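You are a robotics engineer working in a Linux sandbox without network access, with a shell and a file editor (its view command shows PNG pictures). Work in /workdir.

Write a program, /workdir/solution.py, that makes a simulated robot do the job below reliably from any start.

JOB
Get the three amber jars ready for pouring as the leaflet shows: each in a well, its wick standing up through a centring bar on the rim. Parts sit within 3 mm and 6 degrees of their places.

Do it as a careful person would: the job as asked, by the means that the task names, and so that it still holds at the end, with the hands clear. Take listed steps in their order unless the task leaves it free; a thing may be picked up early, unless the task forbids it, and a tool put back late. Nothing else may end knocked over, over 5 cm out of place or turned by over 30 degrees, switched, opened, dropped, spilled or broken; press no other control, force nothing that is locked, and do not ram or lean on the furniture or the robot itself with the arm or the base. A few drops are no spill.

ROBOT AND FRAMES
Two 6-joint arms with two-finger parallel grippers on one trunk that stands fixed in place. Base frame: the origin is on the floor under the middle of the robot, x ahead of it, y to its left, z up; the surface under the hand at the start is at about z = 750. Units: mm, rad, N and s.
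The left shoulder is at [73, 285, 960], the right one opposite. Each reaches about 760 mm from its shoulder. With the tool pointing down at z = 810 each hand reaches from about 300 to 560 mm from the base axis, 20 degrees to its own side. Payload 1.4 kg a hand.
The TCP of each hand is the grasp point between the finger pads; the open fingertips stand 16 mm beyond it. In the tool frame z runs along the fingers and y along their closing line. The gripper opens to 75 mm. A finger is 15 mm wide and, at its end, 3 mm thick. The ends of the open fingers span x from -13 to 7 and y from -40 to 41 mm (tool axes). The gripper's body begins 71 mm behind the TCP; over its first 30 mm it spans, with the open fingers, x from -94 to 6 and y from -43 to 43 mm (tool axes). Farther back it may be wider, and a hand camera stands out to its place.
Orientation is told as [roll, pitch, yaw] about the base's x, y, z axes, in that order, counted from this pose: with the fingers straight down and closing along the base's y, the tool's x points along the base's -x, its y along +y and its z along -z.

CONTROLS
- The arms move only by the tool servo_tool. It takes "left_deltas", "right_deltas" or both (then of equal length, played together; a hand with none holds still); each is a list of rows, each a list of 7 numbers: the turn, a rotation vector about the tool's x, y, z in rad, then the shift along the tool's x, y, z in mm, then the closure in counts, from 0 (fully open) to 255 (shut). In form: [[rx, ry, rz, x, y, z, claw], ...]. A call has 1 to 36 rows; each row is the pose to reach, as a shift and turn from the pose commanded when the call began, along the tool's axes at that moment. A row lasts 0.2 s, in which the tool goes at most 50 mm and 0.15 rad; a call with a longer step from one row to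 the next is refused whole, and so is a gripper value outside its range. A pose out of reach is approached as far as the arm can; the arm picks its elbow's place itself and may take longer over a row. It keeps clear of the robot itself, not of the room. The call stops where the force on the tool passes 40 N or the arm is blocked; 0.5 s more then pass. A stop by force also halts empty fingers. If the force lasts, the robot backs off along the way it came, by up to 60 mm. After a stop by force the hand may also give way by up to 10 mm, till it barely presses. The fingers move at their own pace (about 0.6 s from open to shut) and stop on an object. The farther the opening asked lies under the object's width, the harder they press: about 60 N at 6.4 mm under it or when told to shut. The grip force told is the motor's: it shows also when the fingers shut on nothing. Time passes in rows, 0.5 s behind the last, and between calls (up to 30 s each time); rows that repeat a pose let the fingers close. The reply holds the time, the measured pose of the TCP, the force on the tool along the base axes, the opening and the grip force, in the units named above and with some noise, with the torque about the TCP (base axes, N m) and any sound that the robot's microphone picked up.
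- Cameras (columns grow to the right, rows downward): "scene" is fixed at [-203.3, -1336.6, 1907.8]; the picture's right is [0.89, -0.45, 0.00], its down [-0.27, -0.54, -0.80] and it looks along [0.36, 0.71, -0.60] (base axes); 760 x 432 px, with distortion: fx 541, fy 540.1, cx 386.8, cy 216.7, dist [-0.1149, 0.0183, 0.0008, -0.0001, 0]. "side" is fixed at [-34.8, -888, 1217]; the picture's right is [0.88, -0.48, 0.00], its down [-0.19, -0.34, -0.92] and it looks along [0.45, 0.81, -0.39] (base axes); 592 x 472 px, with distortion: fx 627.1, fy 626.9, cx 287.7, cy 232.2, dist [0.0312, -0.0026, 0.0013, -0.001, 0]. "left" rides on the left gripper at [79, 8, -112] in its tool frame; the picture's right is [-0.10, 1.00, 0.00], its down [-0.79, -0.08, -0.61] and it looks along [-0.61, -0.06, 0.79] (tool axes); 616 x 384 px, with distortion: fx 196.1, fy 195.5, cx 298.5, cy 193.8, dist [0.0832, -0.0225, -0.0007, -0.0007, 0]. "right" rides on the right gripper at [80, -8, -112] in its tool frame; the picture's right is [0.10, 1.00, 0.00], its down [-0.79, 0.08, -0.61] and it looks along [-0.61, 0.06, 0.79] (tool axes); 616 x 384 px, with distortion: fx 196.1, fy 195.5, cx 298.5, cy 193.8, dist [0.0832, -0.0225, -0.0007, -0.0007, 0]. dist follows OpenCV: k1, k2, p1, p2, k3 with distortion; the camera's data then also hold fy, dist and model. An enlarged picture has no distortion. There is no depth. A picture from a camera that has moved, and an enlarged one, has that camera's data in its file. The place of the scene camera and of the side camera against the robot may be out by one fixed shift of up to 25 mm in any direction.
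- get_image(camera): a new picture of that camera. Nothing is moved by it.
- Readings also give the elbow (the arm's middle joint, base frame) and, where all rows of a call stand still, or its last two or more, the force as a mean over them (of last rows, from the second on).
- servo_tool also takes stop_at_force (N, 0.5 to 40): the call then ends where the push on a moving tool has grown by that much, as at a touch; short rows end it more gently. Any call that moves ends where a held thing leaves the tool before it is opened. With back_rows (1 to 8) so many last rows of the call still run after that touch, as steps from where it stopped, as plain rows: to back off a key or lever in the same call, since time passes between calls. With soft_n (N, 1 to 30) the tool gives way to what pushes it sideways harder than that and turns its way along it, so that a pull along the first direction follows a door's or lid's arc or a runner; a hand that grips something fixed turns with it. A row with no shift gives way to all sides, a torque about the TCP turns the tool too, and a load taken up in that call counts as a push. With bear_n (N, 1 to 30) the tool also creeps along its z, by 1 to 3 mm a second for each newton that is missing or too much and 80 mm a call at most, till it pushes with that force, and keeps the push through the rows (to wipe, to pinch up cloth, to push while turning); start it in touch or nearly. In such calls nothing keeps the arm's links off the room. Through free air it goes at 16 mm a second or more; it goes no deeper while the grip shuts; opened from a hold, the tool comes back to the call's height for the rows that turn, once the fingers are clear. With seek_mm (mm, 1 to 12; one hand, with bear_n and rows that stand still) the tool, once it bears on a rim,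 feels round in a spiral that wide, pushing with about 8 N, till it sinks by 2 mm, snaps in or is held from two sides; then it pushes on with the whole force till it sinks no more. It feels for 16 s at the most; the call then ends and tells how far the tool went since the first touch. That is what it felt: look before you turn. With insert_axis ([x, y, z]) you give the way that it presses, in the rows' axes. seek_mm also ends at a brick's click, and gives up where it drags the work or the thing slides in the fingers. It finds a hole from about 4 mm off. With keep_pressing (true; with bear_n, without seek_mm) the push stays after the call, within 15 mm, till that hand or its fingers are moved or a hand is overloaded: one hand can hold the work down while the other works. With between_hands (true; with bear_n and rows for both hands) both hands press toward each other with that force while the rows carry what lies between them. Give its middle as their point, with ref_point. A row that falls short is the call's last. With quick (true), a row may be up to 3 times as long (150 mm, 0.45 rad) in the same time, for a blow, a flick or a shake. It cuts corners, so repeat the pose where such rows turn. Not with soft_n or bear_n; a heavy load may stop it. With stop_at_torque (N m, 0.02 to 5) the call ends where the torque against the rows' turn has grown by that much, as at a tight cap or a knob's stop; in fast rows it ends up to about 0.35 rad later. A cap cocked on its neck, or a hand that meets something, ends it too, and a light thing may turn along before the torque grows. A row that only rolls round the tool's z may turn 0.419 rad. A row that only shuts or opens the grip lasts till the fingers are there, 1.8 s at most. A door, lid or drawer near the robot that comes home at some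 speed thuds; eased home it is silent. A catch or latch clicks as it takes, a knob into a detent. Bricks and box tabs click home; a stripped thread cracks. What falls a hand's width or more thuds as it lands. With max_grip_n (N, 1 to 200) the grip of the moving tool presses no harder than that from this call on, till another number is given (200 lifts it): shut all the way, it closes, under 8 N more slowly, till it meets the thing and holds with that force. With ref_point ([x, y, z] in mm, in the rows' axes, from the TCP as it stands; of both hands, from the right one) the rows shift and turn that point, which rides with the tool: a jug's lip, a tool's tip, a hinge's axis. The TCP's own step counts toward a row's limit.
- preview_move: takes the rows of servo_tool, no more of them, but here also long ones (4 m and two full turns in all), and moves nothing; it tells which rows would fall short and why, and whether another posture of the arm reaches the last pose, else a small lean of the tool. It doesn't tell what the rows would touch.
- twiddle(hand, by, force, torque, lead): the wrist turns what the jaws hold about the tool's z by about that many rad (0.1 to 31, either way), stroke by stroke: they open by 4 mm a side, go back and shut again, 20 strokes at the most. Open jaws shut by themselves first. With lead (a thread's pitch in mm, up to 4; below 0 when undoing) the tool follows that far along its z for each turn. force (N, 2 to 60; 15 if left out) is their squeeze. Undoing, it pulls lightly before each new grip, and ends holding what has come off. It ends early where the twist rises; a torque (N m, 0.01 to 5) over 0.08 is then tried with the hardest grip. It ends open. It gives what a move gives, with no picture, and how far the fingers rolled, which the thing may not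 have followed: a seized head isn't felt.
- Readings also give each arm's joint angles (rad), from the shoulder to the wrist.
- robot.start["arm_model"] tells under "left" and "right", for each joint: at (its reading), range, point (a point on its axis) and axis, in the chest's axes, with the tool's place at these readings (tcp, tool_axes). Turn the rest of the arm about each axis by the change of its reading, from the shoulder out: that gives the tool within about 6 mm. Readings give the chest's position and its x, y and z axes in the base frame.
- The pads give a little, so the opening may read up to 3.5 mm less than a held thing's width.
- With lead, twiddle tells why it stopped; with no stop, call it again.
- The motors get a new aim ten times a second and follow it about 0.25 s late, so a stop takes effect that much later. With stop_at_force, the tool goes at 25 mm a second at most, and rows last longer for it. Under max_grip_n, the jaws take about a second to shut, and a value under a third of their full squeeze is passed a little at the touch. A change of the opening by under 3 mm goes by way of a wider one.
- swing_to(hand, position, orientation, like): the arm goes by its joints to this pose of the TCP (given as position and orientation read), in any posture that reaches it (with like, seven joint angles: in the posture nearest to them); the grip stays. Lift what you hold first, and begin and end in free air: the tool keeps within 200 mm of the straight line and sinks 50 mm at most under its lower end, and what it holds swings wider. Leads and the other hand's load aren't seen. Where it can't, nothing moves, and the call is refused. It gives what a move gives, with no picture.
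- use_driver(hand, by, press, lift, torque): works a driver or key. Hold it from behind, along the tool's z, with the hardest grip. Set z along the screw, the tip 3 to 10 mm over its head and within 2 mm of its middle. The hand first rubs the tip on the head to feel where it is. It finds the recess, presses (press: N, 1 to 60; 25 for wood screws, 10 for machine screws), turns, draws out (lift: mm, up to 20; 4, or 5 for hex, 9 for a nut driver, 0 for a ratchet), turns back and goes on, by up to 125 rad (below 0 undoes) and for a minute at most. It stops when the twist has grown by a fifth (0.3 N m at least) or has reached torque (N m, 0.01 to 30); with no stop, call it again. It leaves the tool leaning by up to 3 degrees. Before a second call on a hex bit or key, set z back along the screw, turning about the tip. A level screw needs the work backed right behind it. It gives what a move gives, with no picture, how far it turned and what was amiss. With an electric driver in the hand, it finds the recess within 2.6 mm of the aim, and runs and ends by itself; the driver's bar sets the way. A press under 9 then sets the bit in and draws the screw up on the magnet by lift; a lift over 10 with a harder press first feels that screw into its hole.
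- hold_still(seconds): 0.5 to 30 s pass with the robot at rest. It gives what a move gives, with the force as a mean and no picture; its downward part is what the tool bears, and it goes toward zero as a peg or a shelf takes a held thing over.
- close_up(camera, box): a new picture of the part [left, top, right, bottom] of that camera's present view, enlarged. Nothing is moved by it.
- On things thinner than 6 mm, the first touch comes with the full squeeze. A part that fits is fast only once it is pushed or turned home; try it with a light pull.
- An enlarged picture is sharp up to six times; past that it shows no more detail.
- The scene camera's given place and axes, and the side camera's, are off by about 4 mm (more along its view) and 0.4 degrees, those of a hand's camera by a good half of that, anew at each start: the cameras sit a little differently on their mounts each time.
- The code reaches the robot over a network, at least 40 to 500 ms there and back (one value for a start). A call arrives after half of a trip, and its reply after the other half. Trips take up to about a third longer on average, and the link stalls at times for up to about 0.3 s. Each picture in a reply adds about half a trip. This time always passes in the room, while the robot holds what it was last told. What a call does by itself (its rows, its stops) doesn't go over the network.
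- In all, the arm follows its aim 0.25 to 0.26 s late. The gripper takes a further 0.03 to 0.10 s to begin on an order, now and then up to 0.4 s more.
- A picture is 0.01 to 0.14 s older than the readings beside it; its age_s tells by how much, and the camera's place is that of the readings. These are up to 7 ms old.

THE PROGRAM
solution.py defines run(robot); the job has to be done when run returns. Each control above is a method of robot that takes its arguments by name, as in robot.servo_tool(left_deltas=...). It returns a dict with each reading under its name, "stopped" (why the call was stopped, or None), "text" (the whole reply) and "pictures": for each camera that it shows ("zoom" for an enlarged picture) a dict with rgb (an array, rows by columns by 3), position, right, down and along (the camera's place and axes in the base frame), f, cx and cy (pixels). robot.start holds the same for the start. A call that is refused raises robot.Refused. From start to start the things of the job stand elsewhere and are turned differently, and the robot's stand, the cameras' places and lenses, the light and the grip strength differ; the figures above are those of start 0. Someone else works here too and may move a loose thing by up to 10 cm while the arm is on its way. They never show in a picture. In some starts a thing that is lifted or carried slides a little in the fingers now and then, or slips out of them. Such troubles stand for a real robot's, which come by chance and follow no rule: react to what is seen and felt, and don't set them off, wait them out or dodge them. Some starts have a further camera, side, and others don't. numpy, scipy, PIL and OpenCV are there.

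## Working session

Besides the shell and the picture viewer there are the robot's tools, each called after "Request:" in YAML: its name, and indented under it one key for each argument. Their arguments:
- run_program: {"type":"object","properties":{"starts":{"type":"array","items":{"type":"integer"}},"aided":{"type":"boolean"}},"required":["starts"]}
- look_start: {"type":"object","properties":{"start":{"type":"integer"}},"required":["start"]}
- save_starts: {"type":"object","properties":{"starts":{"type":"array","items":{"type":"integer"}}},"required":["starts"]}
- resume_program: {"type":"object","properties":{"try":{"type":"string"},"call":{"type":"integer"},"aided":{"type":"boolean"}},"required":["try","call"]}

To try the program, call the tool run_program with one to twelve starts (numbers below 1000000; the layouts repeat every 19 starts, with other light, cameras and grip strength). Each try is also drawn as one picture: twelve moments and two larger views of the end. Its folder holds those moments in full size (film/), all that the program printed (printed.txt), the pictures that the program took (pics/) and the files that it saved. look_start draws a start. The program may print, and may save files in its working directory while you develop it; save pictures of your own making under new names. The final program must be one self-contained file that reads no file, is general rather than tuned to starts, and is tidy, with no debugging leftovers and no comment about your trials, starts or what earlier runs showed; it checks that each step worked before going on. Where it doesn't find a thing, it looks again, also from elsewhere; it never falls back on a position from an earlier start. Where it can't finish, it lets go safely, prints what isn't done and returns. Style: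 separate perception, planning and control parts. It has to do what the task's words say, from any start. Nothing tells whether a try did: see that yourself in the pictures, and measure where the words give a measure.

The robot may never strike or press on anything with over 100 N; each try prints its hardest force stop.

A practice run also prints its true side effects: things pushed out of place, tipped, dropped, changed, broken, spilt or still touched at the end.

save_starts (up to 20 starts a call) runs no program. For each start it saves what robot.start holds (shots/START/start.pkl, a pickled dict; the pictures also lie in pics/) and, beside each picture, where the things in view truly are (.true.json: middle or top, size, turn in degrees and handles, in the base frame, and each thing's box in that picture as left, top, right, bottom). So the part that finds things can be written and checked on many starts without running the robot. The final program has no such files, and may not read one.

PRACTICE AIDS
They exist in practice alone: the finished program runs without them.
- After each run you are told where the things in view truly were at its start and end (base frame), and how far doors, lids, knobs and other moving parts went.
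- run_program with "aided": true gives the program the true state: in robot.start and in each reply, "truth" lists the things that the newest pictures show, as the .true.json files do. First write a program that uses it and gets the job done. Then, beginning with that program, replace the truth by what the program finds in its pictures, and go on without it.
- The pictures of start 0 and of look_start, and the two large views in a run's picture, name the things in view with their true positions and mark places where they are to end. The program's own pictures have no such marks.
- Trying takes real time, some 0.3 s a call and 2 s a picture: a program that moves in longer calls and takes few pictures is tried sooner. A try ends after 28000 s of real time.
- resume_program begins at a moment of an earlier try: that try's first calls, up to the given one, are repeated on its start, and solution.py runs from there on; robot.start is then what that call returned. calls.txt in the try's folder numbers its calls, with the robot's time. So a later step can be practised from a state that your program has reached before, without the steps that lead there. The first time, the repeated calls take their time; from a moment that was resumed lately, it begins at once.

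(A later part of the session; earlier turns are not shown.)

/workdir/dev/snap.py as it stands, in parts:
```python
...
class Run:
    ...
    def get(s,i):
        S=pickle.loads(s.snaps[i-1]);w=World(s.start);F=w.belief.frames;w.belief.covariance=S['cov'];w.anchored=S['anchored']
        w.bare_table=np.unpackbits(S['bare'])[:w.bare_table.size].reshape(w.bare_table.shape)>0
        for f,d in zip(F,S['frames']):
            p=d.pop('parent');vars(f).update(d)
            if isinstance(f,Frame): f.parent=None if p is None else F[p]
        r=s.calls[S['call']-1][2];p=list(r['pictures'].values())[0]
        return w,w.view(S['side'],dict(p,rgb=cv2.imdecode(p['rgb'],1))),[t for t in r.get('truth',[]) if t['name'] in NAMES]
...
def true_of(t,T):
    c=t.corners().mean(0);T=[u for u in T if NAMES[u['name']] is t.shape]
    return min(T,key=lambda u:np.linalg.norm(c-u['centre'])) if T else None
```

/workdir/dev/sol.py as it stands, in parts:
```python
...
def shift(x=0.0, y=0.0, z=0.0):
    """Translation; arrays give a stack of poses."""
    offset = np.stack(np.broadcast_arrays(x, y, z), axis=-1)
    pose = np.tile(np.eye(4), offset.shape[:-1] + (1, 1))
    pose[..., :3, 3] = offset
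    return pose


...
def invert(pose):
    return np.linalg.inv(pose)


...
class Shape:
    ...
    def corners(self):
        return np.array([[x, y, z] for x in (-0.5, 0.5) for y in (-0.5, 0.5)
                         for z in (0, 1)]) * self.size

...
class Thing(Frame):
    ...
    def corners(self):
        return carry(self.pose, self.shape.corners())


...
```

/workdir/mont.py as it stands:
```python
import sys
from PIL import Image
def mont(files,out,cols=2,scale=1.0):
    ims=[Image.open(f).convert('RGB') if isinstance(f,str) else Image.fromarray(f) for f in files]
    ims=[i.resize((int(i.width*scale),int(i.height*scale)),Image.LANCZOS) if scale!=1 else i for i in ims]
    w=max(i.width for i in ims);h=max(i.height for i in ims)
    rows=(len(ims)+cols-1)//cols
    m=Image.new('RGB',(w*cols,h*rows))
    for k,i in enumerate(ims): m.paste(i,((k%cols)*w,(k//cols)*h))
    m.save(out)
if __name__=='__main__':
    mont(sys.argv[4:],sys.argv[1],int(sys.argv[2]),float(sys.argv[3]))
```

Request:
run_program:
  starts: [19,21,23,24,26,28,29,30,33,34,36,37]
  aided: true

```text
start 19: the program ran to its end; ended at 762 s after 301 calls; force stops 0; side effects: none; picture: runs/013_start19/film.png
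truly, at the start (base frame, mm): amber votive jar middle [487.0, 158.0, 779.0], turned 60.0 degrees; waxed votive wick middle [298.0, -349.0, 797.0], turned -70.0 degrees; teal centring bar middle [288.0, -217.0, 756.0], turned 103.0 degrees; amber votive jar middle [324.0, 129.0, 779.0], turned 97.0 degrees; waxed votive wick middle [355.0, -329.0, 797.0], turned -70.0 degrees; teal centring bar middle [561.0, -119.0, 756.0], turned 56.0 degrees; amber votive jar middle [576.0, 215.0, 779.0], turned -39.0 degrees; waxed votive wick middle [411.0, -308.0, 797.0], turned -70.0 degrees; teal centring bar middle [461.0, -478.0, 756.0], turned -15.0 degrees; wick stand middle [355.0, -329.0, 755.0], turned -70.0 degrees; cooling plate middle [415.0, -100.0, 762.0], turned -90.0 degrees; leaflet middle [740.0, -168.0, 883.0], turned -85.0 degrees
truly, at the end (base frame, mm): amber votive jar middle [415.0, -11.0, 791.0], turned 34.0 degrees; waxed votive wick middle [417.0, -188.0, 810.0], turned -45.0 degrees; teal centring bar middle [414.0, -11.0, 820.0], turned 180.0 degrees; amber votive jar middle [416.0, -189.0, 791.0], turned 57.0 degrees; waxed votive wick middle [417.0, -101.0, 810.0], turned -35.0 degrees; teal centring bar middle [416.0, -101.0, 820.0], turned -1.0 degrees; amber votive jar middle [416.0, -100.0, 791.0], turned -81.0 degrees; waxed votive wick middle [416.0, -10.0, 811.0], turned -29.0 degrees; teal centring bar middle [416.0, -189.0, 820.0], turned 0.0 degrees; wick stand middle [355.0, -328.0, 755.0], turned -70.0 degrees; cooling plate middle [415.0, -100.0, 762.0], turned -90.0 degrees; green plastic wax scraper middle [150.0, -730.0, 753.0], turned -85.0 degrees; blue dried flower middle [288.0, -754.0, 756.0], turned -161.0 degrees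; blue dried flower middle [260.0, -755.0, 756.0], turned -150.0 degrees; blue dried flower middle [232.0, -755.0, 756.0], turned -132.0 degrees; yellow dried flower middle [402.0, -744.0, 756.0], turned -103.0 degrees
truly, parts that move: yellow flower box lid turns from 0 (shut) to 115 (open) degrees: -0 at the start, -0 to -0 on the way, -0 at the end; blue flower box lid turns from 0 (shut) to 115 (open) degrees: -0 at the start, -0 to -0 on the way, -0 at the end
Taking stock again: the left arm stopped: stopped in row 13 (left hand): the held thing left the tool; the commanded pose is now the measured one.
All jars are in place.
All wicks are in place.
All centring bars are in place.

start 21: the program ran to its end; ended at 717 s after 320 calls; force stops 0; side effects: none; picture: runs/013_start21/film.png
truly, at the start (base frame, mm): amber votive jar middle [504.0, 225.0, 779.0], turned -95.0 degrees; waxed votive wick middle [359.0, -318.0, 797.0], turned -78.0 degrees; teal centring bar middle [279.0, -31.0, 756.0], turned -5.0 degrees; amber votive jar middle [535.0, -20.0, 779.0], turned 52.0 degrees; waxed votive wick middle [417.0, -305.0, 797.0], turned -78.0 degrees; teal centring bar middle [431.0, -458.0, 756.0], turned -46.0 degrees; amber votive jar middle [350.0, 166.0, 779.0], turned -6.0 degrees; waxed votive wick middle [476.0, -293.0, 797.0], turned -78.0 degrees; teal centring bar middle [283.0, -345.0, 756.0], turned -96.0 degrees; cooling plate middle [415.0, -100.0, 762.0], turned -90.0 degrees; wick stand middle [417.0, -305.0, 755.0], turned -78.0 degrees; leaflet middle [711.0, -124.0, 883.0], turned -90.0 degrees
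truly, at the end (base frame, mm): amber votive jar middle [415.0, -99.0, 791.0], turned -135.0 degrees; waxed votive wick middle [414.0, -101.0, 810.0], turned -41.0 degrees; teal centring bar middle [414.0, -100.0, 820.0], turned 0.0 degrees; amber votive jar middle [416.0, -188.0, 791.0], turned 42.0 degrees; waxed votive wick middle [407.0, -193.0, 810.0], turned -51.0 degrees; teal centring bar middle [414.0, -11.0, 820.0], turned 0.0 degrees; amber votive jar middle [414.0, -12.0, 791.0], turned -26.0 degrees; waxed votive wick middle [414.0, -11.0, 810.0], turned -32.0 degrees; teal centring bar middle [516.0, -137.0, 756.0], turned 20.0 degrees; wick stand middle [418.0, -305.0, 755.0], turned -78.0 degrees; cooling plate middle [415.0, -100.0, 762.0], turned -90.0 degrees; green plastic wax scraper middle [150.0, -730.0, 753.0], turned -85.0 degrees; blue dried flower middle [288.0, -754.0, 756.0], turned -161.0 degrees; blue dried flower middle [260.0, -755.0, 756.0], turned -150.0 degrees; blue dried flower middle [232.0, -755.0, 756.0], turned -132.0 degrees; yellow dried flower middle [402.0, -744.0, 756.0], turned -103.0 degrees
truly, parts that move: yellow flower box lid turns from 0 (shut) to 115 (open) degrees: -0 at the start, -0 to -0 on the way, -0 at the end
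Taking stock again: the wick is not seen where it should be.
All jars are in place.
Not done: 1 of the wicks not in place.
Not done: 1 of the centring bars not in place.

start 23: the program ran to its end; ended at 614 s after 260 calls; force stops 0; side effects: none; picture: runs/013_start23/film.png
truly, at the start (base frame, mm): amber votive jar middle [321.0, 234.0, 779.0], turned 53.0 degrees; waxed votive wick middle [406.0, -225.0, 797.0], turned -93.0 degrees; teal centring bar middle [317.0, -68.0, 756.0], turned -122.0 degrees; amber votive jar middle [355.0, 142.0, 779.0], turned -88.0 degrees; waxed votive wick middle [466.0, -229.0, 797.0], turned -93.0 degrees; teal centring bar middle [387.0, -29.0, 756.0], turned -97.0 degrees; amber votive jar middle [468.0, 264.0, 779.0], turned 59.0 degrees; waxed votive wick middle [526.0, -232.0, 797.0], turned -93.0 degrees; teal centring bar middle [480.0, -401.0, 756.0], turned -38.0 degrees; green plastic wax scraper middle [200.0, -680.0, 753.0], turned -85.0 degrees; cooling plate middle [465.0, -50.0, 762.0], turned -90.0 degrees; blue dried flower middle [282.0, -705.0, 756.0], turned -132.0 degrees; yellow sponge middle [110.0, -680.0, 763.0]; blue dried flower middle [310.0, -705.0, 756.0], turned -150.0 degrees; blue dried flower middle [297.0, -720.0, 761.0], turned -172.0 degrees; blue dried flower middle [338.0, -704.0, 756.0], turned -161.0 degrees
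truly, at the end (base frame, mm): amber votive jar middle [465.0, 38.0, 791.0], turned 34.0 degrees; waxed votive wick middle [463.0, -139.0, 810.0], turned -87.0 degrees; teal centring bar middle [464.0, -49.0, 820.0], turned 179.0 degrees; amber votive jar middle [464.0, -139.0, 791.0], turned -118.0 degrees; waxed votive wick middle [464.0, -50.0, 810.0], turned -78.0 degrees; teal centring bar middle [465.0, 38.0, 820.0], turned 0.0 degrees; amber votive jar middle [465.0, -49.0, 791.0], turned 18.0 degrees; waxed votive wick middle [465.0, 37.0, 810.0], turned -68.0 degrees; teal centring bar middle [464.0, -138.0, 820.0], turned 0.0 degrees; wick stand middle [466.0, -229.0, 755.0], turned -94.0 degrees; green plastic wax scraper middle [200.0, -680.0, 753.0], turned -85.0 degrees; blue dried flower middle [282.0, -705.0, 756.0], turned -132.0 degrees; blue dried flower middle [310.0, -705.0, 756.0], turned -150.0 degrees; blue dried flower middle [338.0, -704.0, 756.0], turned -161.0 degrees; blue dried flower middle [297.0, -720.0, 761.0], turned -172.0 degrees; blue dried flower middle [326.0, -720.0, 761.0], turned -163.0 degrees
truly, parts that move: blue flower box lid turns from 0 (shut) to 115 (open) degrees: -0 at the start, -0 to -0 on the way, -0 at the end
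All jars are in place.
All wicks are in place.
All centring bars are in place.

start 24: the program ran to its end; ended at 921 s after 335 calls; force stops 0; side effects: none; picture: runs/013_start24/film.png
truly, at the start (base frame, mm): amber votive jar middle [595.0, 8.0, 779.0], turned -88.0 degrees; waxed votive wick middle [398.0, -243.0, 797.0], turned -90.0 degrees; teal centring bar middle [445.0, -428.0, 756.0], turned 39.0 degrees; amber votive jar middle [571.0, 203.0, 779.0], turned 14.0 degrees; waxed votive wick middle [458.0, -243.0, 797.0], turned -90.0 degrees; teal centring bar middle [525.0, -347.0, 756.0], turned 104.0 degrees; amber votive jar middle [371.0, 174.0, 779.0], turned -99.0 degrees; waxed votive wick middle [518.0, -244.0, 797.0], turned -90.0 degrees; teal centring bar middle [361.0, -126.0, 756.0], turned -66.0 degrees; green plastic wax scraper middle [200.0, -680.0, 753.0], turned -85.0 degrees; yellow sponge middle [110.0, -680.0, 763.0]; blue dried flower middle [282.0, -705.0, 756.0], turned -132.0 degrees; blue dried flower middle [310.0, -705.0, 756.0], turned -150.0 degrees; blue dried flower middle [297.0, -720.0, 761.0], turned -172.0 degrees; blue dried flower middle [338.0, -704.0, 756.0], turned -161.0 degrees; blue flower box lid middle [308.0, -750.0, 792.0], turned to -0.0 degrees (shut 0.0, open 115.0)
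truly, at the end (base frame, mm): amber votive jar middle [466.0, -138.0, 791.0], turned -118.0 degrees; waxed votive wick middle [466.0, -138.0, 810.0], turned -88.0 degrees; teal centring bar middle [465.0, -138.0, 820.0], turned 0.0 degrees; amber votive jar middle [466.0, -50.0, 791.0], turned -25.0 degrees; waxed votive wick middle [466.0, -51.0, 810.0], turned -78.0 degrees; teal centring bar middle [465.0, -51.0, 820.0], turned 179.0 degrees; amber votive jar middle [465.0, 38.0, 791.0], turned -109.0 degrees; waxed votive wick middle [467.0, 39.0, 811.0], turned -69.0 degrees; teal centring bar middle [465.0, 38.0, 820.0], turned 0.0 degrees; wick stand middle [458.0, -244.0, 755.0], turned -91.0 degrees; green plastic wax scraper middle [200.0, -680.0, 753.0], turned -85.0 degrees; blue dried flower middle [282.0, -705.0, 756.0], turned -132.0 degrees; blue dried flower middle [310.0, -705.0, 756.0], turned -150.0 degrees; blue dried flower middle [338.0, -704.0, 756.0], turned -161.0 degrees; blue dried flower middle [297.0, -720.0, 761.0], turned -172.0 degrees; blue dried flower middle [326.0, -720.0, 761.0], turned -163.0 degrees
truly, parts that move: blue flower box lid turns from 0 (shut) to 115 (open) degrees: -0 at the start, -0 to -0 on the way, -0 at the end; yellow flower box lid turns from 0 (shut) to 115 (open) degrees: -0 at the start, -0 to -0 on the way, -0 at the end
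Taking stock again: the centring bar has been moved.
All jars are in place.
All wicks are in place.
All centring bars are in place.

start 26: the program ran to its end; ended at 671 s after 254 calls; force stops 0; side effects: none; picture: runs/013_start26/film.png
truly, at the start (base frame, mm): amber votive jar middle [571.0, 191.0, 779.0], turned -146.0 degrees; waxed votive wick middle [344.0, -247.0, 797.0], turned -90.0 degrees; teal centring bar middle [235.0, -138.0, 756.0], turned 138.0 degrees; amber votive jar middle [413.0, 143.0, 779.0], turned -41.0 degrees; waxed votive wick middle [404.0, -247.0, 797.0], turned -90.0 degrees; teal centring bar middle [527.0, -144.0, 756.0], turned -105.0 degrees; amber votive jar middle [375.0, 271.0, 779.0], turned -47.0 degrees; waxed votive wick middle [464.0, -248.0, 797.0], turned -90.0 degrees; teal centring bar middle [260.0, -273.0, 756.0], turned 54.0 degrees; cooling plate middle [365.0, -50.0, 762.0], turned -90.0 degrees; wick stand middle [404.0, -247.0, 755.0], turned -90.0 degrees; leaflet middle [688.0, -97.0, 883.0], turned -95.0 degrees
truly, at the end (base frame, mm): amber votive jar middle [365.0, -138.0, 791.0], turned 164.0 degrees; waxed votive wick middle [366.0, -139.0, 810.0], turned -78.0 degrees; teal centring bar middle [365.0, 38.0, 820.0], turned 180.0 degrees; amber votive jar middle [365.0, -51.0, 791.0], turned -71.0 degrees; waxed votive wick middle [365.0, -52.0, 810.0], turned -68.0 degrees; teal centring bar middle [365.0, -51.0, 820.0], turned 180.0 degrees; amber votive jar middle [365.0, 39.0, 791.0], turned -87.0 degrees; waxed votive wick middle [366.0, 38.0, 810.0], turned -58.0 degrees; teal centring bar middle [365.0, -138.0, 820.0], turned 0.0 degrees; wick stand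 middle [404.0, -247.0, 755.0], turned -91.0 degrees; yellow dried flower middle [352.0, -694.0, 756.0], turned -103.0 degrees; blue dried flower middle [238.0, -704.0, 756.0], turned -161.0 degrees; yellow dried flower middle [380.0, -695.0, 756.0], turned -138.0 degrees; blue dried flower middle [210.0, -705.0, 756.0], turned -150.0 degrees; yellow dried flower middle [367.0, -709.0, 761.0], turned -170.0 degrees; blue dried flower middle [182.0, -705.0, 756.0], turned -132.0 degrees
truly, parts that move: blue flower box lid turns from 0 (shut) to 115 (open) degrees: -0 at the start, -0 to -0 on the way, -0 at the end
All jars are in place.
All wicks are in place.
All centring bars are in place.

start 28: the program ran to its end; ended at 725 s after 272 calls; force stops 0; side effects: none; picture: runs/013_start28/film.png
truly, at the start (base frame, mm): amber votive jar middle [611.0, 48.0, 779.0], turned 128.0 degrees; waxed votive wick middle [432.0, -324.0, 797.0], turned -64.0 degrees; teal centring bar middle [335.0, -333.0, 756.0], turned -4.0 degrees; amber votive jar middle [636.0, -66.0, 779.0], turned 172.0 degrees; waxed votive wick middle [485.0, -297.0, 797.0], turned -64.0 degrees; teal centring bar middle [348.0, -101.0, 756.0], turned -177.0 degrees; amber votive jar middle [447.0, 209.0, 779.0], turned -59.0 degrees; waxed votive wick middle [539.0, -271.0, 797.0], turned -64.0 degrees; teal centring bar middle [338.0, -250.0, 756.0], turned 130.0 degrees; cooling plate middle [465.0, -50.0, 762.0], turned -90.0 degrees; wick stand middle [485.0, -297.0, 755.0], turned -64.0 degrees
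truly, at the end (base frame, mm): amber votive jar middle [466.0, -138.0, 791.0], turned 108.0 degrees; waxed votive wick middle [465.0, -139.0, 810.0], turned -44.0 degrees; teal centring bar middle [466.0, -139.0, 820.0], turned 0.0 degrees; amber votive jar middle [465.0, -49.0, 791.0], turned -169.0 degrees; waxed votive wick middle [466.0, -50.0, 810.0], turned -34.0 degrees; teal centring bar middle [465.0, -50.0, 820.0], turned 180.0 degrees; amber votive jar middle [465.0, 38.0, 791.0], turned -80.0 degrees; waxed votive wick middle [466.0, 38.0, 810.0], turned -29.0 degrees; teal centring bar middle [465.0, 37.0, 820.0], turned 180.0 degrees; wick stand middle [485.0, -296.0, 755.0], turned -63.0 degrees; green plastic wax scraper middle [200.0, -680.0, 753.0], turned -85.0 degrees; blue dried flower middle [282.0, -705.0, 756.0], turned -132.0 degrees; blue dried flower middle [310.0, -705.0, 756.0], turned -150.0 degrees; blue dried flower middle [338.0, -704.0, 756.0], turned -161.0 degrees; blue dried flower middle [297.0, -720.0, 761.0], turned -172.0 degrees; blue dried flower middle [326.0, -720.0, 761.0], turned -163.0 degrees
All jars are in place.
All wicks are in place.
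All centring bars are in place.

start 29: the program ran to its end; ended at 1126 s after 354 calls; force stops 0; side effects: none; picture: runs/013_start29/film.png
truly, at the start (base frame, mm): amber votive jar middle [394.0, 129.0, 779.0], turned 35.0 degrees; waxed votive wick middle [396.0, -351.0, 797.0], turned -60.0 degrees; teal centring bar middle [306.0, -54.0, 756.0], turned -121.0 degrees; amber votive jar middle [556.0, 197.0, 779.0], turned -10.0 degrees; waxed votive wick middle [448.0, -321.0, 797.0], turned -60.0 degrees; teal centring bar middle [287.0, -448.0, 756.0], turned -33.0 degrees; amber votive jar middle [458.0, 280.0, 779.0], turned -103.0 degrees; waxed votive wick middle [500.0, -291.0, 797.0], turned -60.0 degrees; teal centring bar middle [323.0, -185.0, 756.0], turned -135.0 degrees; cooling plate middle [415.0, -100.0, 762.0], turned -90.0 degrees; wick stand middle [448.0, -321.0, 755.0], turned -60.0 degrees; leaflet middle [650.0, -117.0, 883.0], turned -90.0 degrees
truly, at the end (base frame, mm): amber votive jar middle [416.0, -188.0, 791.0], turned -10.0 degrees; waxed votive wick middle [396.0, -351.0, 797.0], turned -60.0 degrees; teal centring bar middle [306.0, -54.0, 756.0], turned -121.0 degrees; amber votive jar middle [441.0, 117.0, 776.0], turned 17.0 degrees; waxed votive wick middle [448.0, -321.0, 797.0], turned -60.0 degrees; teal centring bar middle [287.0, -448.0, 756.0], turned -33.0 degrees; amber votive jar middle [414.0, -11.0, 791.0], turned -143.0 degrees; waxed votive wick middle [500.0, -291.0, 797.0], turned -60.0 degrees; teal centring bar middle [323.0, -185.0, 756.0], turned -135.0 degrees; wick stand middle [448.0, -321.0, 755.0], turned -60.0 degrees; cooling plate middle [415.0,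 -100.0, 762.0], turned -90.0 degrees; green plastic wax scraper middle [150.0, -730.0, 753.0], turned -85.0 degrees; blue dried flower middle [288.0, -754.0, 756.0], turned -161.0 degrees; blue dried flower middle [260.0, -755.0, 756.0], turned -150.0 degrees; blue dried flower middle [232.0, -755.0, 756.0], turned -132.0 degrees; yellow dried flower middle [402.0, -744.0, 756.0], turned -103.0 degrees
Taking stock again: something holds the left hand back.
Taking stock again: something holds the left hand back.
Taking stock again: something holds the left hand back.
Taking stock again: something holds the left hand back.
Taking stock again: something holds the left hand back.
Taking stock again: something holds the left hand back.
Taking stock again: something holds the left hand back.
Taking stock again: something holds the left hand back.
Taking stock again: something holds the left hand back.
Taking stock again: something holds the left hand back.
Taking stock again: something holds the left hand back.
Taking stock again: something holds the left hand back.
Taking stock again: something holds the left hand back.
Taking stock again: something holds the left hand back.
Taking stock again: something holds the left hand back.
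Taking stock again: something holds the left hand back.
Taking stock again: something holds the left hand back.
Taking stock again: something holds the left hand back.
Taking stock again: something holds the left hand back.
Taking stock again: something holds the left hand back.
Taking stock again: something holds the left hand back.
Taking stock again: something holds the left hand back.
Taking stock again: something holds the left hand back.
Taking stock again: something holds the left hand back.
Taking stock again: something holds the left hand back.
Taking stock again: something holds the left hand back.
Taking stock again: something holds the left hand back.
Taking stock again: something holds the left hand back.
Taking stock again: something holds the left hand back.
Taking stock again: something holds the left hand back.
While clearing the hands: the left arm stopped: stopped in row 11 (left hand): the held thing left the tool; the commanded pose is now the measured one.
Not done: 1 of the jars not in place.
Not done: 3 of the wicks not in place.
Not done: 3 of the centring bars not in place.

start 30: the program ran to its end; ended at 628 s after 254 calls; force stops 0; side effects: none; picture: runs/013_start30/film.png
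truly, at the start (base frame, mm): amber votive jar middle [563.0, 28.0, 779.0], turned 87.0 degrees; waxed votive wick middle [510.0, -274.0, 797.0], turned -92.0 degrees; teal centring bar middle [348.0, 0.0, 756.0], turned 0.0 degrees; amber votive jar middle [543.0, 135.0, 779.0], turned -164.0 degrees; waxed votive wick middle [570.0, -277.0, 797.0], turned -92.0 degrees; teal centring bar middle [383.0, -276.0, 756.0], turned -137.0 degrees; amber votive jar middle [397.0, 237.0, 779.0], turned -92.0 degrees; waxed votive wick middle [630.0, -279.0, 797.0], turned -92.0 degrees; teal centring bar middle [354.0, -190.0, 756.0], turned 1.0 degrees; cooling plate middle [465.0, -50.0, 762.0], turned -90.0 degrees; wick stand middle [570.0, -277.0, 755.0], turned -92.0 degrees
truly, at the end (base frame, mm): amber votive jar middle [465.0, -138.0, 791.0], turned 67.0 degrees; waxed votive wick middle [467.0, -52.0, 811.0], turned -78.0 degrees; teal centring bar middle [465.0, 38.0, 820.0], turned 0.0 degrees; amber votive jar middle [466.0, -50.0, 791.0], turned 176.0 degrees; waxed votive wick middle [464.0, -139.0, 810.0], turned -87.0 degrees; teal centring bar middle [464.0, -138.0, 820.0], turned 180.0 degrees; amber votive jar middle [466.0, 38.0, 791.0], turned -111.0 degrees; waxed votive wick middle [467.0, 38.0, 810.0], turned -65.0 degrees; teal centring bar middle [466.0, -50.0, 820.0], turned -1.0 degrees; green plastic wax scraper middle [200.0, -680.0, 753.0], turned -85.0 degrees; blue dried flower middle [282.0, -705.0, 756.0], turned -132.0 degrees; blue dried flower middle [310.0, -705.0, 756.0], turned -150.0 degrees; blue dried flower middle [338.0, -704.0, 756.0], turned -161.0 degrees; wick stand middle [570.0, -275.0, 755.0], turned -92.0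 degrees; blue dried flower middle [297.0, -720.0, 761.0], turned -172.0 degrees; blue dried flower middle [326.0, -720.0, 761.0], turned -163.0 degrees
All jars are in place.
All wicks are in place.
All centring bars are in place.

start 33: the program ran to its end; ended at 635 s after 260 calls; force stops 0; side effects: none; picture: runs/013_start33/film.png
truly, at the start (base frame, mm): amber votive jar middle [324.0, 145.0, 779.0], turned -129.0 degrees; waxed votive wick middle [430.0, -250.0, 797.0], turned -86.0 degrees; teal centring bar middle [429.0, -382.0, 756.0], turned -95.0 degrees; amber votive jar middle [567.0, 48.0, 779.0], turned -111.0 degrees; waxed votive wick middle [490.0, -246.0, 797.0], turned -86.0 degrees; teal centring bar middle [586.0, -472.0, 756.0], turned 42.0 degrees; amber votive jar middle [576.0, -165.0, 779.0], turned -142.0 degrees; waxed votive wick middle [550.0, -242.0, 797.0], turned -86.0 degrees; teal centring bar middle [505.0, -332.0, 756.0], turned 175.0 degrees; green plastic wax scraper middle [200.0, -680.0, 753.0], turned -85.0 degrees; yellow sponge middle [110.0, -680.0, 763.0]; blue dried flower middle [282.0, -705.0, 756.0], turned -132.0 degrees; cooling plate middle [465.0, -50.0, 762.0], turned -90.0 degrees; cream jar candle middle [10.0, -665.0, 784.0], turned 180.0 degrees; blue dried flower middle [310.0, -705.0, 756.0], turned -150.0 degrees; blue dried flower middle [297.0, -720.0, 761.0], turned -172.0 degrees
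truly, at the end (base frame, mm): amber votive jar middle [464.0, 38.0, 791.0], turned -129.0 degrees; waxed votive wick middle [466.0, -139.0, 810.0], turned -88.0 degrees; teal centring bar middle [466.0, -138.0, 820.0], turned 0.0 degrees; amber votive jar middle [465.0, -50.0, 791.0], turned -131.0 degrees; waxed votive wick middle [464.0, -51.0, 810.0], turned -60.0 degrees; teal centring bar middle [464.0, 38.0, 820.0], turned 0.0 degrees; amber votive jar middle [466.0, -138.0, 791.0], turned -142.0 degrees; waxed votive wick middle [465.0, 39.0, 810.0], turned -51.0 degrees; teal centring bar middle [465.0, -50.0, 820.0], turned 179.0 degrees; wick stand middle [491.0, -245.0, 755.0], turned -86.0 degrees; green plastic wax scraper middle [200.0, -680.0, 753.0], turned -85.0 degrees; blue dried flower middle [282.0, -705.0, 756.0], turned -132.0 degrees; blue dried flower middle [310.0, -705.0, 756.0], turned -150.0 degrees; blue dried flower middle [338.0, -704.0, 756.0], turned -161.0 degrees; blue dried flower middle [297.0, -720.0, 761.0], turned -172.0 degrees; blue dried flower middle [326.0, -720.0, 761.0], turned -163.0 degrees
All jars are in place.
All wicks are in place.
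All centring bars are in place.

start 34: the program ran to its end; ended at 642 s after 274 calls; force stops 0; side effects: none; picture: runs/013_start34/film.png
truly, at the start (base frame, mm): amber votive jar middle [603.0, -39.0, 779.0], turned -118.0 degrees; waxed votive wick middle [527.0, -241.0, 797.0], turned -87.0 degrees; teal centring bar middle [529.0, -411.0, 756.0], turned 70.0 degrees; amber votive jar middle [325.0, 192.0, 779.0], turned -109.0 degrees; waxed votive wick middle [587.0, -238.0, 797.0], turned -87.0 degrees; teal centring bar middle [315.0, -414.0, 756.0], turned -86.0 degrees; amber votive jar middle [438.0, 263.0, 779.0], turned 99.0 degrees; waxed votive wick middle [647.0, -235.0, 797.0], turned -87.0 degrees; teal centring bar middle [378.0, -453.0, 756.0], turned 93.0 degrees; cooling plate middle [465.0, -50.0, 762.0], turned -90.0 degrees; wick stand middle [587.0, -238.0, 755.0], turned -87.0 degrees
truly, at the end (base frame, mm): amber votive jar middle [465.0, -49.0, 791.0], turned -88.0 degrees; waxed votive wick middle [467.0, -138.0, 811.0], turned -78.0 degrees; teal centring bar middle [464.0, 38.0, 820.0], turned 0.0 degrees; amber votive jar middle [466.0, -138.0, 791.0], turned -139.0 degrees; waxed votive wick middle [466.0, -50.0, 810.0], turned -68.0 degrees; teal centring bar middle [465.0, -138.0, 820.0], turned 0.0 degrees; amber votive jar middle [464.0, 39.0, 791.0], turned 69.0 degrees; waxed votive wick middle [464.0, 38.0, 810.0], turned -63.0 degrees; teal centring bar middle [465.0, -50.0, 820.0], turned 180.0 degrees; green plastic wax scraper middle [200.0, -680.0, 753.0], turned -85.0 degrees; blue dried flower middle [282.0, -705.0, 756.0], turned -132.0 degrees; blue dried flower middle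 [310.0, -705.0, 756.0], turned -150.0 degrees; blue dried flower middle [338.0, -704.0, 756.0], turned -161.0 degrees; blue dried flower middle [297.0, -720.0, 761.0], turned -172.0 degrees; blue dried flower middle [326.0, -720.0, 761.0], turned -163.0 degrees; yellow sponge middle [110.0, -680.0, 763.0]
Taking stock again: the jar has been moved.
All jars are in place.
All wicks are in place.
All centring bars are in place.

start 36: the program ran to its end; ended at 564 s after 249 calls; force stops 0; side effects: none; picture: runs/013_start36/film.png
truly, at the start (base frame, mm): amber votive jar middle [539.0, 135.0, 779.0], turned 79.0 degrees; waxed votive wick middle [480.0, -226.0, 797.0], turned -97.0 degrees; teal centring bar middle [593.0, -369.0, 756.0], turned -62.0 degrees; amber votive jar middle [580.0, -103.0, 779.0], turned -135.0 degrees; waxed votive wick middle [539.0, -234.0, 797.0], turned -97.0 degrees; teal centring bar middle [355.0, -297.0, 756.0], turned -96.0 degrees; amber votive jar middle [591.0, 244.0, 779.0], turned -86.0 degrees; waxed votive wick middle [599.0, -241.0, 797.0], turned -97.0 degrees; teal centring bar middle [505.0, -442.0, 756.0], turned 41.0 degrees; cooling plate middle [465.0, -50.0, 762.0], turned -90.0 degrees; green plastic wax scraper middle [200.0, -680.0, 753.0], turned -85.0 degrees; yellow sponge middle [110.0, -680.0, 763.0]; blue dried flower middle [282.0, -705.0, 756.0], turned -132.0 degrees; blue dried flower middle [310.0, -705.0, 756.0], turned -150.0 degrees; blue dried flower middle [297.0, -720.0, 761.0], turned -172.0 degrees; blue flower box lid middle [308.0, -750.0, 792.0], turned to -0.0 degrees (shut 0.0, open 115.0)
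truly, at the end (base frame, mm): amber votive jar middle [465.0, 37.0, 791.0], turned 69.0 degrees; waxed votive wick middle [464.0, -140.0, 810.0], turned -85.0 degrees; teal centring bar middle [464.0, 38.0, 820.0], turned 0.0 degrees; amber votive jar middle [465.0, -139.0, 791.0], turned -135.0 degrees; waxed votive wick middle [466.0, -51.0, 810.0], turned -78.0 degrees; teal centring bar middle [465.0, -139.0, 820.0], turned 180.0 degrees; amber votive jar middle [466.0, -50.0, 791.0], turned -125.0 degrees; waxed votive wick middle [466.0, 38.0, 810.0], turned -68.0 degrees; teal centring bar middle [466.0, -50.0, 820.0], turned 0.0 degrees; green plastic wax scraper middle [200.0, -680.0, 753.0], turned -85.0 degrees; wick stand middle [539.0, -232.0, 755.0], turned -97.0 degrees; blue dried flower middle [282.0, -705.0, 756.0], turned -132.0 degrees; blue dried flower middle [310.0, -705.0, 756.0], turned -150.0 degrees; blue dried flower middle [338.0, -704.0, 756.0], turned -161.0 degrees; blue dried flower middle [297.0, -720.0, 761.0], turned -172.0 degrees; blue dried flower middle [326.0, -720.0, 761.0], turned -163.0 degrees
truly, parts that move: blue flower box lid turns from 0 (shut) to 115 (open) degrees: -0 at the start, -0 to -0 on the way, -0 at the end
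All jars are in place.
All wicks are in place.
All centring bars are in place.

start 37: the program ran to its end; ended at 632 s after 258 calls; force stops 0; side effects: none; picture: runs/013_start37/film.png
truly, at the start (base frame, mm): amber votive jar middle [547.0, 197.0, 779.0], turned 17.0 degrees; waxed votive wick middle [458.0, -232.0, 797.0], turned -89.0 degrees; teal centring bar middle [335.0, -282.0, 756.0], turned -144.0 degrees; amber votive jar middle [331.0, 163.0, 779.0], turned -161.0 degrees; waxed votive wick middle [518.0, -231.0, 797.0], turned -89.0 degrees; teal centring bar middle [328.0, -365.0, 756.0], turned -127.0 degrees; amber votive jar middle [579.0, 9.0, 779.0], turned 7.0 degrees; waxed votive wick middle [578.0, -231.0, 797.0], turned -89.0 degrees; teal centring bar middle [470.0, -312.0, 756.0], turned -143.0 degrees; cooling plate middle [465.0, -50.0, 762.0], turned -90.0 degrees; wick stand middle [518.0, -231.0, 755.0], turned -89.0 degrees
truly, at the end (base frame, mm): amber votive jar middle [464.0, 38.0, 791.0], turned -2.0 degrees; waxed votive wick middle [466.0, -138.0, 810.0], turned -88.0 degrees; teal centring bar middle [464.0, -49.0, 820.0], turned -180.0 degrees; amber votive jar middle [465.0, -138.0, 791.0], turned 147.0 degrees; waxed votive wick middle [465.0, -49.0, 810.0], turned -79.0 degrees; teal centring bar middle [465.0, -138.0, 820.0], turned -179.0 degrees; amber votive jar middle [465.0, -49.0, 791.0], turned 1.0 degrees; waxed votive wick middle [464.0, 38.0, 810.0], turned -68.0 degrees; teal centring bar middle [464.0, 38.0, 820.0], turned 180.0 degrees; wick stand middle [518.0, -231.0, 755.0], turned -89.0 degrees; green plastic wax scraper middle [200.0, -680.0, 753.0],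 turned -85.0 degrees; blue dried flower middle [282.0, -705.0, 756.0], turned -132.0 degrees; blue dried flower middle [310.0, -705.0, 756.0], turned -150.0 degrees; blue dried flower middle [338.0, -704.0, 756.0], turned -161.0 degrees; blue dried flower middle [297.0, -720.0, 761.0], turned -172.0 degrees; blue dried flower middle [326.0, -720.0, 761.0], turned -163.0 degrees
All jars are in place.
All wicks are in place.
All centring bars are in place.
```

```bash
cd /workdir; cat > ctx.sh <<'E'
#!/bin/bash
# ctx.sh run before after [nth]
f=/workdir/runs/$1/log.txt; n=$(grep -n TROUBLE $f | sed -n "${4:-1}p" | cut -d: -f1); sed -n "$((n-$2)),$((n+$3))p" $f | cut -c1-${W:-170}
E
chmod +x ctx.sh; echo 19; ./ctx.sh 013_start19 8 14; echo 29; ./ctx.sh 013_start29 18 8; echo 21; ./ctx.sh 013_start21 22 3
```

```text
19
 26         pic13 f554 jar1:98~1.3 jar2:100e1
 27    61     slide (0.1,-1.3,-5.4) miss (0.6,0.1,-0.0) q [ 0  2 -4  2  1  1]
 28    63     shut 50.7
 29    66     lift 22 went (1.1,-0.6,23.9)
 30         pic14 f553 jar1:98 jar2:100e5~1.4
 30    66   held (-0.0,-0.1,0.2) est(489.1,158.1,802.7) true[488.0, 158.0, 802.0] tilt 0 z[773.0, 832.0] yaw 59.0
 30    66 PLACE jar1 on plate (88.0,0.0,12.0)
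 31    70 REPLY servo_tool stopped in row 13 (left hand): the held thing left the tool; the commanded pose is now the measured one []
 31    70 TROUBLE the left arm stopped: stopped in row 13 (left hand): the held thing left the tool; the commanded pose is now the measured one
 32    72     lift 34 went (0.6,2.2,37.1)
 33    73 JOB _search ['jar1']
 36         pic15 f196 plate:99~1.2 stand:94~1.1 jar2:100 bar0:87/90 bar1:100e5 bar2:99 jar1:88~3.5
 36    77 JOB _search -> True 
 36    77 PICK jar1 left (476.8,100.3,750.0) tilt 0 cost 0.8 lean 20 q [0.4 0.7 1.5 0.5 1.6 0.1] open 75
 38         pic16 f196 plate:99~2.0 stand:100e1 jar1:92 jar2:96 bar0:100e4 bar1:97
 39         pic17 f557 plate:100e0 jar1:97 jar2:100e1
 40    87     slide (-0.6,1.9,-20.7) miss (-1.3,0.2,-2.4) q [ 0  3  3 -1 -1  0]
 41    89     slide (1.3,-0.2,-22.6) miss (-0.2,-0.7,1.0) q [ 2 -2  0  1  2  0]
 42         pic18 f554 jar1:99~1.1
 43    91     slide (-0.0,-0.2,-6.8) miss (-0.4,-0.4,-0.0) q [ 1  1 -1  2 -1  1]
 44    94     shut 51.1
 45    96     lift 22 went (0.9,0.6,24.1)
 46         pic19 f553 plate:100e0~1.5 jar1:98
29
 79   210     lift 50 went (0.9,-0.3,51.4)
 80         pic33 f557 plate:100e5~1.1 stand:100e0 jar1:97~1.3
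 80   210   PLACED jar1 0.45 (0.2,-1.3,0.1,0.1,-0.0,0.0) est(414.3,-187.5,791.1) true[416.0, -188.0, 791.0] tilt 0 z[762.0, 820.0] yaw -10.0
 81   217 PICK jar2 left (554.4,198.0,750.0) tilt 0 cost 0.8 lean 25 q [ 0.2  0.8  1.5  0.4  1.6 -0. ] open 75
 84         pic34 f196 jar2:96~1.5
 85         pic35 f557 jar2:96
 86   228     slide (-0.3,-1.5,-21.3) miss (-1.7,1.2,-1.4) q [-1 -1  6  0  3  2]
 87   230     slide (1.7,-1.2,-23.6) miss (-0.3,1.4,0.3) q [-2 -3  3 -1  1 -2]
 88         pic36 f556 jar2:88
 89   232     slide (0.1,-1.1,-6.6) miss (-0.5,0.0,-1.0) q [  1  -3  11 -12   1  -1]
 90   235     shut 51.3
 91   237     lift 22 went (1.1,0.9,22.5)
 92         pic37 f554 jar2:98
 92   237   held (1.5,-0.3,0.8) est(555.7,198.8,801.0) true[557.0, 198.0, 801.0] tilt 0 z[772.0, 830.0] yaw -10.0
 92   237 PLACE jar2 on plate (0.0,0.0,12.0)
 95         pic38 f196 plate:94e4~3.3 stand:98e3 bar0:67/77 bar1:85/93
 96         pic39 f458 plate:97e3 jar0:93e2 jar1?:48/64e2 jar2!:6/22 bar1:78/95e4
 97   251     slide (-1.6,1.2,-10.9) miss (5.8,-7.1,8.3) q [  0  -8  -8 -24  -1   0]
 99   263 TROUBLE something holds the left hand back
100   266     lift 44 went (0.8,-1.3,44.4)
100   266 PLACE jar2 on plate (0.0,0.0,12.0)
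102         pic40 f196 plate:91e4~2.2 stand:96e3 bar0:69/79~4.5 bar1:87/91
103         pic41 f461 plate:94e3 jar0:93e2 jar1?:51/66e2 jar2!:5/27 bar1:100e4
104   272     slide (-0.9,1.8,-9.5) miss (7.6,-6.3,7.5) q [ -3  -8  -4 -32   1   1]
107   289 TROUBLE something holds the left hand back
108   293     lift 46 went (0.9,0.4,48.4)
108   293 PLACE jar2 on plate (0.0,0.0,12.0)
21
231         pic93 f553 plate:100e2 jar0:87/87e3 jar1:88e4 jar2:93e4 bar0:100e6 bar2:89e6 wick1:100e4 wick2:100e3
232   518     slide (1.8,2.0,-39.4) miss (-0.4,0.6,0.9) q [ 3 -4  3 -1  2  2]
233         pic94 f553 plate:100e3 jar0:100e3 jar1:100e3 jar2:87/87e4 bar0:100e3 bar2:90e5 wick0:96e2
235   524     lift 50 went (0.9,0.7,50.3)
236         pic95 f557 plate:100e5 jar0:85/84e3 jar1:82/82e4 jar2:90e5 bar0:100 bar2:97 wick0:100e2 wick1:100e4 wick2:100e2
236   524   PLACED bar2 0.16 (-0.4,-0.3,-0.2,-0.0,0.1,0.1) est(416.3,-98.5,820.1) true[414.0, -100.0, 820.0] tilt 0 z[814.0, 826.0] yaw 0.0
236   524 PICK bar1 right (284.7,-343.5,750.1) tilt 0 cost 1.8 lean 5 q [-0.3  0.1  2.6  0.3  1.7  1.3] open 44
239         pic96 f196 stand:98~4.5 bar1:81/85
240         pic97 f557 stand:98e2 bar1:98
241   534     slide (-1.0,-1.7,-20.5) miss (-0.6,1.4,-0.4) q [ 3 -4  6 -4 -3  1]
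242   537     slide (0.6,-1.4,-24.6) miss (-0.4,1.7,-0.3) q [ 5  0  3 -1 -3  5]
243         pic98 f553 stand:93e1~1.9 bar1:100
244   542     settle (-1.3,-1.9,0.5) miss (-0.1,-0.2,0.3) q [-1  2 -4  6  1 -1]
245         pic99 f550 stand:96e1~1.1 bar1:99
246   544     slide (-0.7,-0.2,-6.3) miss (-1.0,0.3,0.6) q [-1 -3  0  6 -1 -1]
247   546     shut 21.0
248   548     lift 22 went (1.4,0.5,24.3)
249         pic100 f553 stand:97e2 bar1:90e5
249   548   held (-0.4,0.0,-0.5) est(285.5,-344.2,780.7) true[284.0, -345.0, 780.0] tilt 0 z[774.0, 787.0] yaw -96.0
249   548 PLACE bar1 on jar1 (0.0,0.0,52.0)
251         pic101 f196 plate:100~2.3 stand:100
252         pic102 f556 plate:94e3 stand:92e5 jar1:72/56e5 jar2:84/84e4 bar1:91e6 bar2:96 wick0:97e2
252   557 TROUBLE the wick is not seen where it should be
252   557 PLACE bar1 on table (519.0,-135.0,750.0)
254         pic103 f196 plate:96e4~3.5 stand:100e0
255         pic104 f556 bar1:90e5 bar2:100e1
```

```bash
cd /workdir && grep -n -E "PLACED wick|JOB _insp" runs/013_start21/log.txt | cut -c1-200; cd dev; python - <<'E'
from snap import *
r=Run('013_start21');last=None
for i,c in enumerate(r.calls):
    if isinstance(c[2],dict) and c[2].get('pictures'):
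        for t in c[2]['truth']:
            if t['name']=='waxed votive wick' and abs(t['centre'][1]+190)<10 and t['centre']!=last: last=t['centre'];print(i+1,c[2]['t'],last,t.get('tilt'))
E
cd ..; W=150 ./ctx.sh 013_start24 3 8;W=150 ./ctx.sh 013_start34 3 6; python mont.py /tmp/m.png 3 0.9 runs/013_start29/ov03[79].jpg runs/013_start21/ov102.jpg
```

```text
120:136   304   PLACED wick2 0.20 (-0.5,0.4,0.0,-0.0,-0.0,0.0) est(416.5,-9.9,810.7) true[415.0, -12.0, 810.0] tilt 0 z[769.0, 852.0] yaw -32.0
142:161   362   PLACED wick1 0.34 (1.0,0.2,-0.0,-0.0,0.1,0.0) est(418.3,-187.6,810.6) true[416.0, -189.0, 810.0] tilt 0 z[769.0, 852.0] yaw -52.0
164:186   420   PLACED wick0 0.39 (1.0,-0.6,-0.0,-0.0,0.1,0.0) est(416.0,-99.4,810.7) true[414.0, -101.0, 810.0] tilt 0 z[769.0, 852.0] yaw -41.0
165:186   420 JOB _inspect []
168:191   429 JOB _inspect -> True jar0:0.2 jar1:0.5 jar2:0.3 bar0:92.3 bar1:71.8 bar2:50.4 wick0:0.6 wick1:0.4 wick2:0.1
269:315   698 JOB _inspect ['wick1']
272:319   710 JOB _inspect -> True jar0:0.3 jar1:0.5 jar2:0.3 bar0:0.2 bar1:41.9 bar2:0.2 wick0:0.7 wick1:0.6 wick2:0.2
204   548   PLACED bar1 0.23 (-0.3,0.6,-0.2,-0.0,0.2,0.4) est(465.7,38.2,820.0) true[465.0, 39.0, 820.0] tilt 0 z[814.0, 826.0] yaw 0.0
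205   556 PICK bar0 right (445.8,-427.6,750.0) tilt 0 cost 1.1 lean 15 q [-0.3  0.7  1.8  0.5  1.4 -1. ] open 44
208         pic86 f196 plate:93e4~2.5 stand:93e5~1.4 bar0!:0/2 bar2:82/95~4.2 bar0:87/86~1.7
208   564 TROUBLE the centring bar has been moved
209   569     lift 51 went (1.1,-0.3,51.6)
209   569 PICK bar0 right (391.9,-412.9,750.0) tilt 0 cost 1.1 lean 10 q [-0.3  0.5  2.   0.5  1.4 -1. ] open 44
211         pic87 f196 stand:95e2~1.4 bar0:89 bar2:97e3~1.6
212         pic88 f559 bar0:95
213   577     slide (-0.1,-0.4,-19.6) miss (0.4,-0.2,-0.4) q [ 0  1  0 -3  0  0]
214   579     slide (-0.4,0.2,-24.6) miss (-0.1,0.0,0.1) q [ 0  1 -1  2  1  0]
215         pic89 f550 bar0:99~1.1
216   582     slide (-0.8,-0.2,-6.5) miss (0.4,-0.3,0.6) q [-1  0 -3  3  0  1]
 20         pic10 f196 plate:100~8.3 stand:100e2 jar1:98 bar1:100 bar2:100~9.4 bar0:100
 20    44 PICK jar0 left (325.4,190.9,750.1) tilt 0 cost 0.8 lean 15 q [0.4 0.3 2.3 0.3 1.6 0. ] open 75
 22         pic11 f196 plate:97e3~2.6 jar0!:0/0 jar1:100e1 jar2:98e6 bar0:79/83~1.4 bar1:79/82 bar2:100e2~1.0 jar0!:13/13 jar0?:22/23e4
 22    52 TROUBLE the jar has been moved
 23    56     lift 27 went (-0.1,-0.4,28.2)
 23    56 JOB _search ['jar0']
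 25         pic12 f196 plate:100e2~1.9 jar2:94 bar0:97 bar2:97 jar0:95e6~3.8
 25    58 JOB _search -> True 
 25    58 PICK jar2 left (438.7,262.4,750.0) tilt 0 cost 0.8 lean 20 q [0.1 0.5 2.  0.3 1.6 0.1] open 75
 27         pic13 f196 plate:96e4~1.0 stand:98e4 jar0:100e3 jar1:97 jar2:96Traceback (most recent call last):
  File "<stdin>", line 6, in <module>
KeyError: 't'
```

View /tmp/m.png

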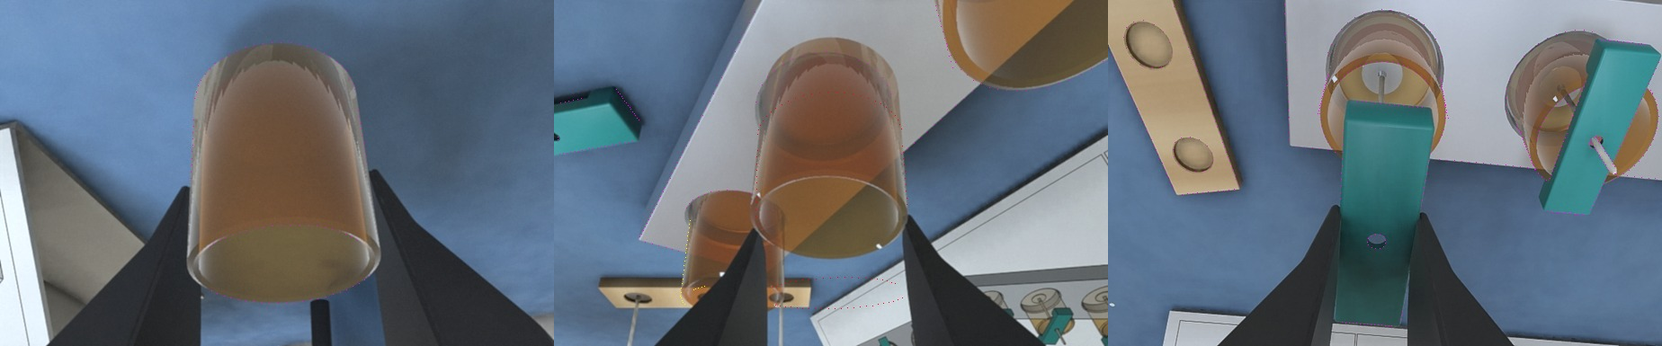

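```bash
cd /workdir/dev; python - <<'E'
from snap import *
r=Run('013_start21');last=None
for i,c in enumerate(r.calls):
    if isinstance(c[2],dict) and c[2].get('pictures'):
        for t in c[2]['truth']:
            if t['name']=='waxed votive wick' and abs(t['centre'][1]+190)<10 and t['centre']!=last: last=t['centre'];print(i+1,last,t.get('tilt'))
r=Run('013_start29')
for i in (37,38,39,40,41):
    w,v,T=r.get(i);j=w.jars[2];u=true_of(j,T);print(i,j.corners().mean(0),u['centre'],u['tilt'],(invert(w.hands['left'].pose)@shift(*u['centre']))[:3,3])
for k in range(90,100): c=r.calls[k];print(k+1,c[0],len(c[1].get('left_deltas',[])),c[2].get('left_opening'),c[2].get('left_grasp_force'),c[2].get('left_contact_force'),c[2].get('left_position'))
E
cd ..; for f in runs/013*/log.txt; do grep -E "JOB _inspect ->" $f | tail -1 | cut -c27-; done; grep -h "lift 22" runs/013*/log.txt | awk '{print $6}' | tr -d '()' | python -c "
import sys,numpy as np
a=np.array([list(map(float,l.split(','))) for l in sys.stdin]);print(a.mean(0),a.std(0))"; grep -h -E "  held" runs/01[23]*/log.txt | awk '{print $4}' | tr -d '()' | python -c "
import sys,numpy as np
a=np.array([list(map(float,l.split(','))) for l in sys.stdin]);print(a.mean(0),a.std(0),np.abs(a).max(0))"
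```

```text
149 [414.0, -190.0, 885.0] 1
156 [416.0, -190.0, 819.0] 1
158 [416.0, -189.0, 811.0] 0
161 [416.0, -189.0, 810.0] 0
254 [407.0, -193.0, 810.0] 0
37 [555.6 198.8 801.5] [557.0, 198.0, 801.0] 0 [ 1.4 -0.6 19. ]
38 [ 414.1 -102.2  829.2] [411.0, -92.0, 804.0] 4 [22.4  4.2 36.8]
39 [ 414.3 -100.9  826.5] [411.0, -92.0, 804.0] 4 [20.3  3.2 34.8]
40 [ 414.5 -102.1  827. ] [407.0, -89.0, 804.0] 12 [26.   2.7 32.6]
41 [ 413.6 -101.4  825.3] [407.0, -89.0, 804.0] 12 [24.1  2.9 31.7]
91 servo_tool 10 51.3 29.6 [-3.5, 0.6, -1.4] [554.5, 196.5, 823.6]
92 close_up 0 None None None None
93 servo_tool 36 50.4 27.4 [0.3, -0.8, 1.5] [412.5, -106.9, 851.9]
94 servo_tool 3 50.4 27.1 [-0.5, 1.3, -1.4] [413.2, -106.3, 852.2]
95 get_image 0 None None None None
96 close_up 0 None None None None
97 servo_tool 6 50.4 27.4 [-0.5, 0.1, -0.3] [417.1, -111.5, 849.1]
98 servo_tool 25 50.4 27.4 [-0.2, -0.8, 1.4] [418.9, -114.3, 847.2]
99 servo_tool 25 50.4 26.8 [-0.7, -0.5, 1.0] [419.0, -114.0, 846.9]
100 servo_tool 11 50.4 27.4 [0.9, -1.0, -2.1] [419.3, -114.8, 891.4]
True jar0:0.4 jar1:0.3 jar2:0.4 bar0:0.2 bar1:0.3 bar2:0.2 wick0:0.4 wick1:0.4 wick2:0.5
True jar0:0.3 jar1:0.5 jar2:0.3 bar0:0.2 bar1:41.9 bar2:0.2 wick0:0.7 wick1:0.6 wick2:0.2
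True jar0:0.3 jar1:0.2 jar2:0.4 bar0:0.4 bar1:0.2 bar2:0.5 wick0:0.4 wick1:0.3 wick2:0.2
True jar0:0.4 jar1:0.3 jar2:0.4 bar0:0.5 bar1:0.1 bar2:0.6 wick0:0.3 wick1:0.3 wick2:0.4
True jar0:0.4 jar1:0.5 jar2:0.2 bar0:0.6 bar1:0.1 bar2:0.3 wick0:0.3 wick1:0.6 wick2:0.3
True jar0:0.3 jar1:0.4 jar2:0.3 bar0:0.2 bar1:0.6 bar2:0.3 wick0:0.4 wick1:0.2 wick2:0.1
True jar0:0.6 jar1:0.4 jar2:0.2 bar0:0.3 bar1:0.2 bar2:0.1 wick0:0.5 wick1:0.2 wick2:0.4
True jar0:0.3 jar1:0.4 jar2:0.3 bar0:0.2 bar1:0.3 bar2:0.2 wick0:0.4 wick1:0.6 wick2:0.2
True jar0:0.3 jar1:0.3 jar2:0.4 bar0:0.4 bar1:0.3 bar2:0.3 wick0:0.4 wick1:0.5 wick2:0.3
True jar0:0.2 jar1:0.3 jar2:0.5 bar0:0.1 bar1:0.2 bar2:0.3 wick0:0.3 wick1:0.4 wick2:0.3
True jar0:0.2 jar1:0.4 jar2:0.2 bar0:0.2 bar1:0.8 bar2:0.7 wick0:0.2 wick1:0.2 wick2:0.2
[8.57281553e-01 2.15577286e-17 2.34825243e+01] [0.76660922 0.64912189 0.83415293]
[ 0.18810811  0.02648649 -0.20324324] [1.16529509 0.7097781  1.29901845] [6.2 6.1 6. ]
```

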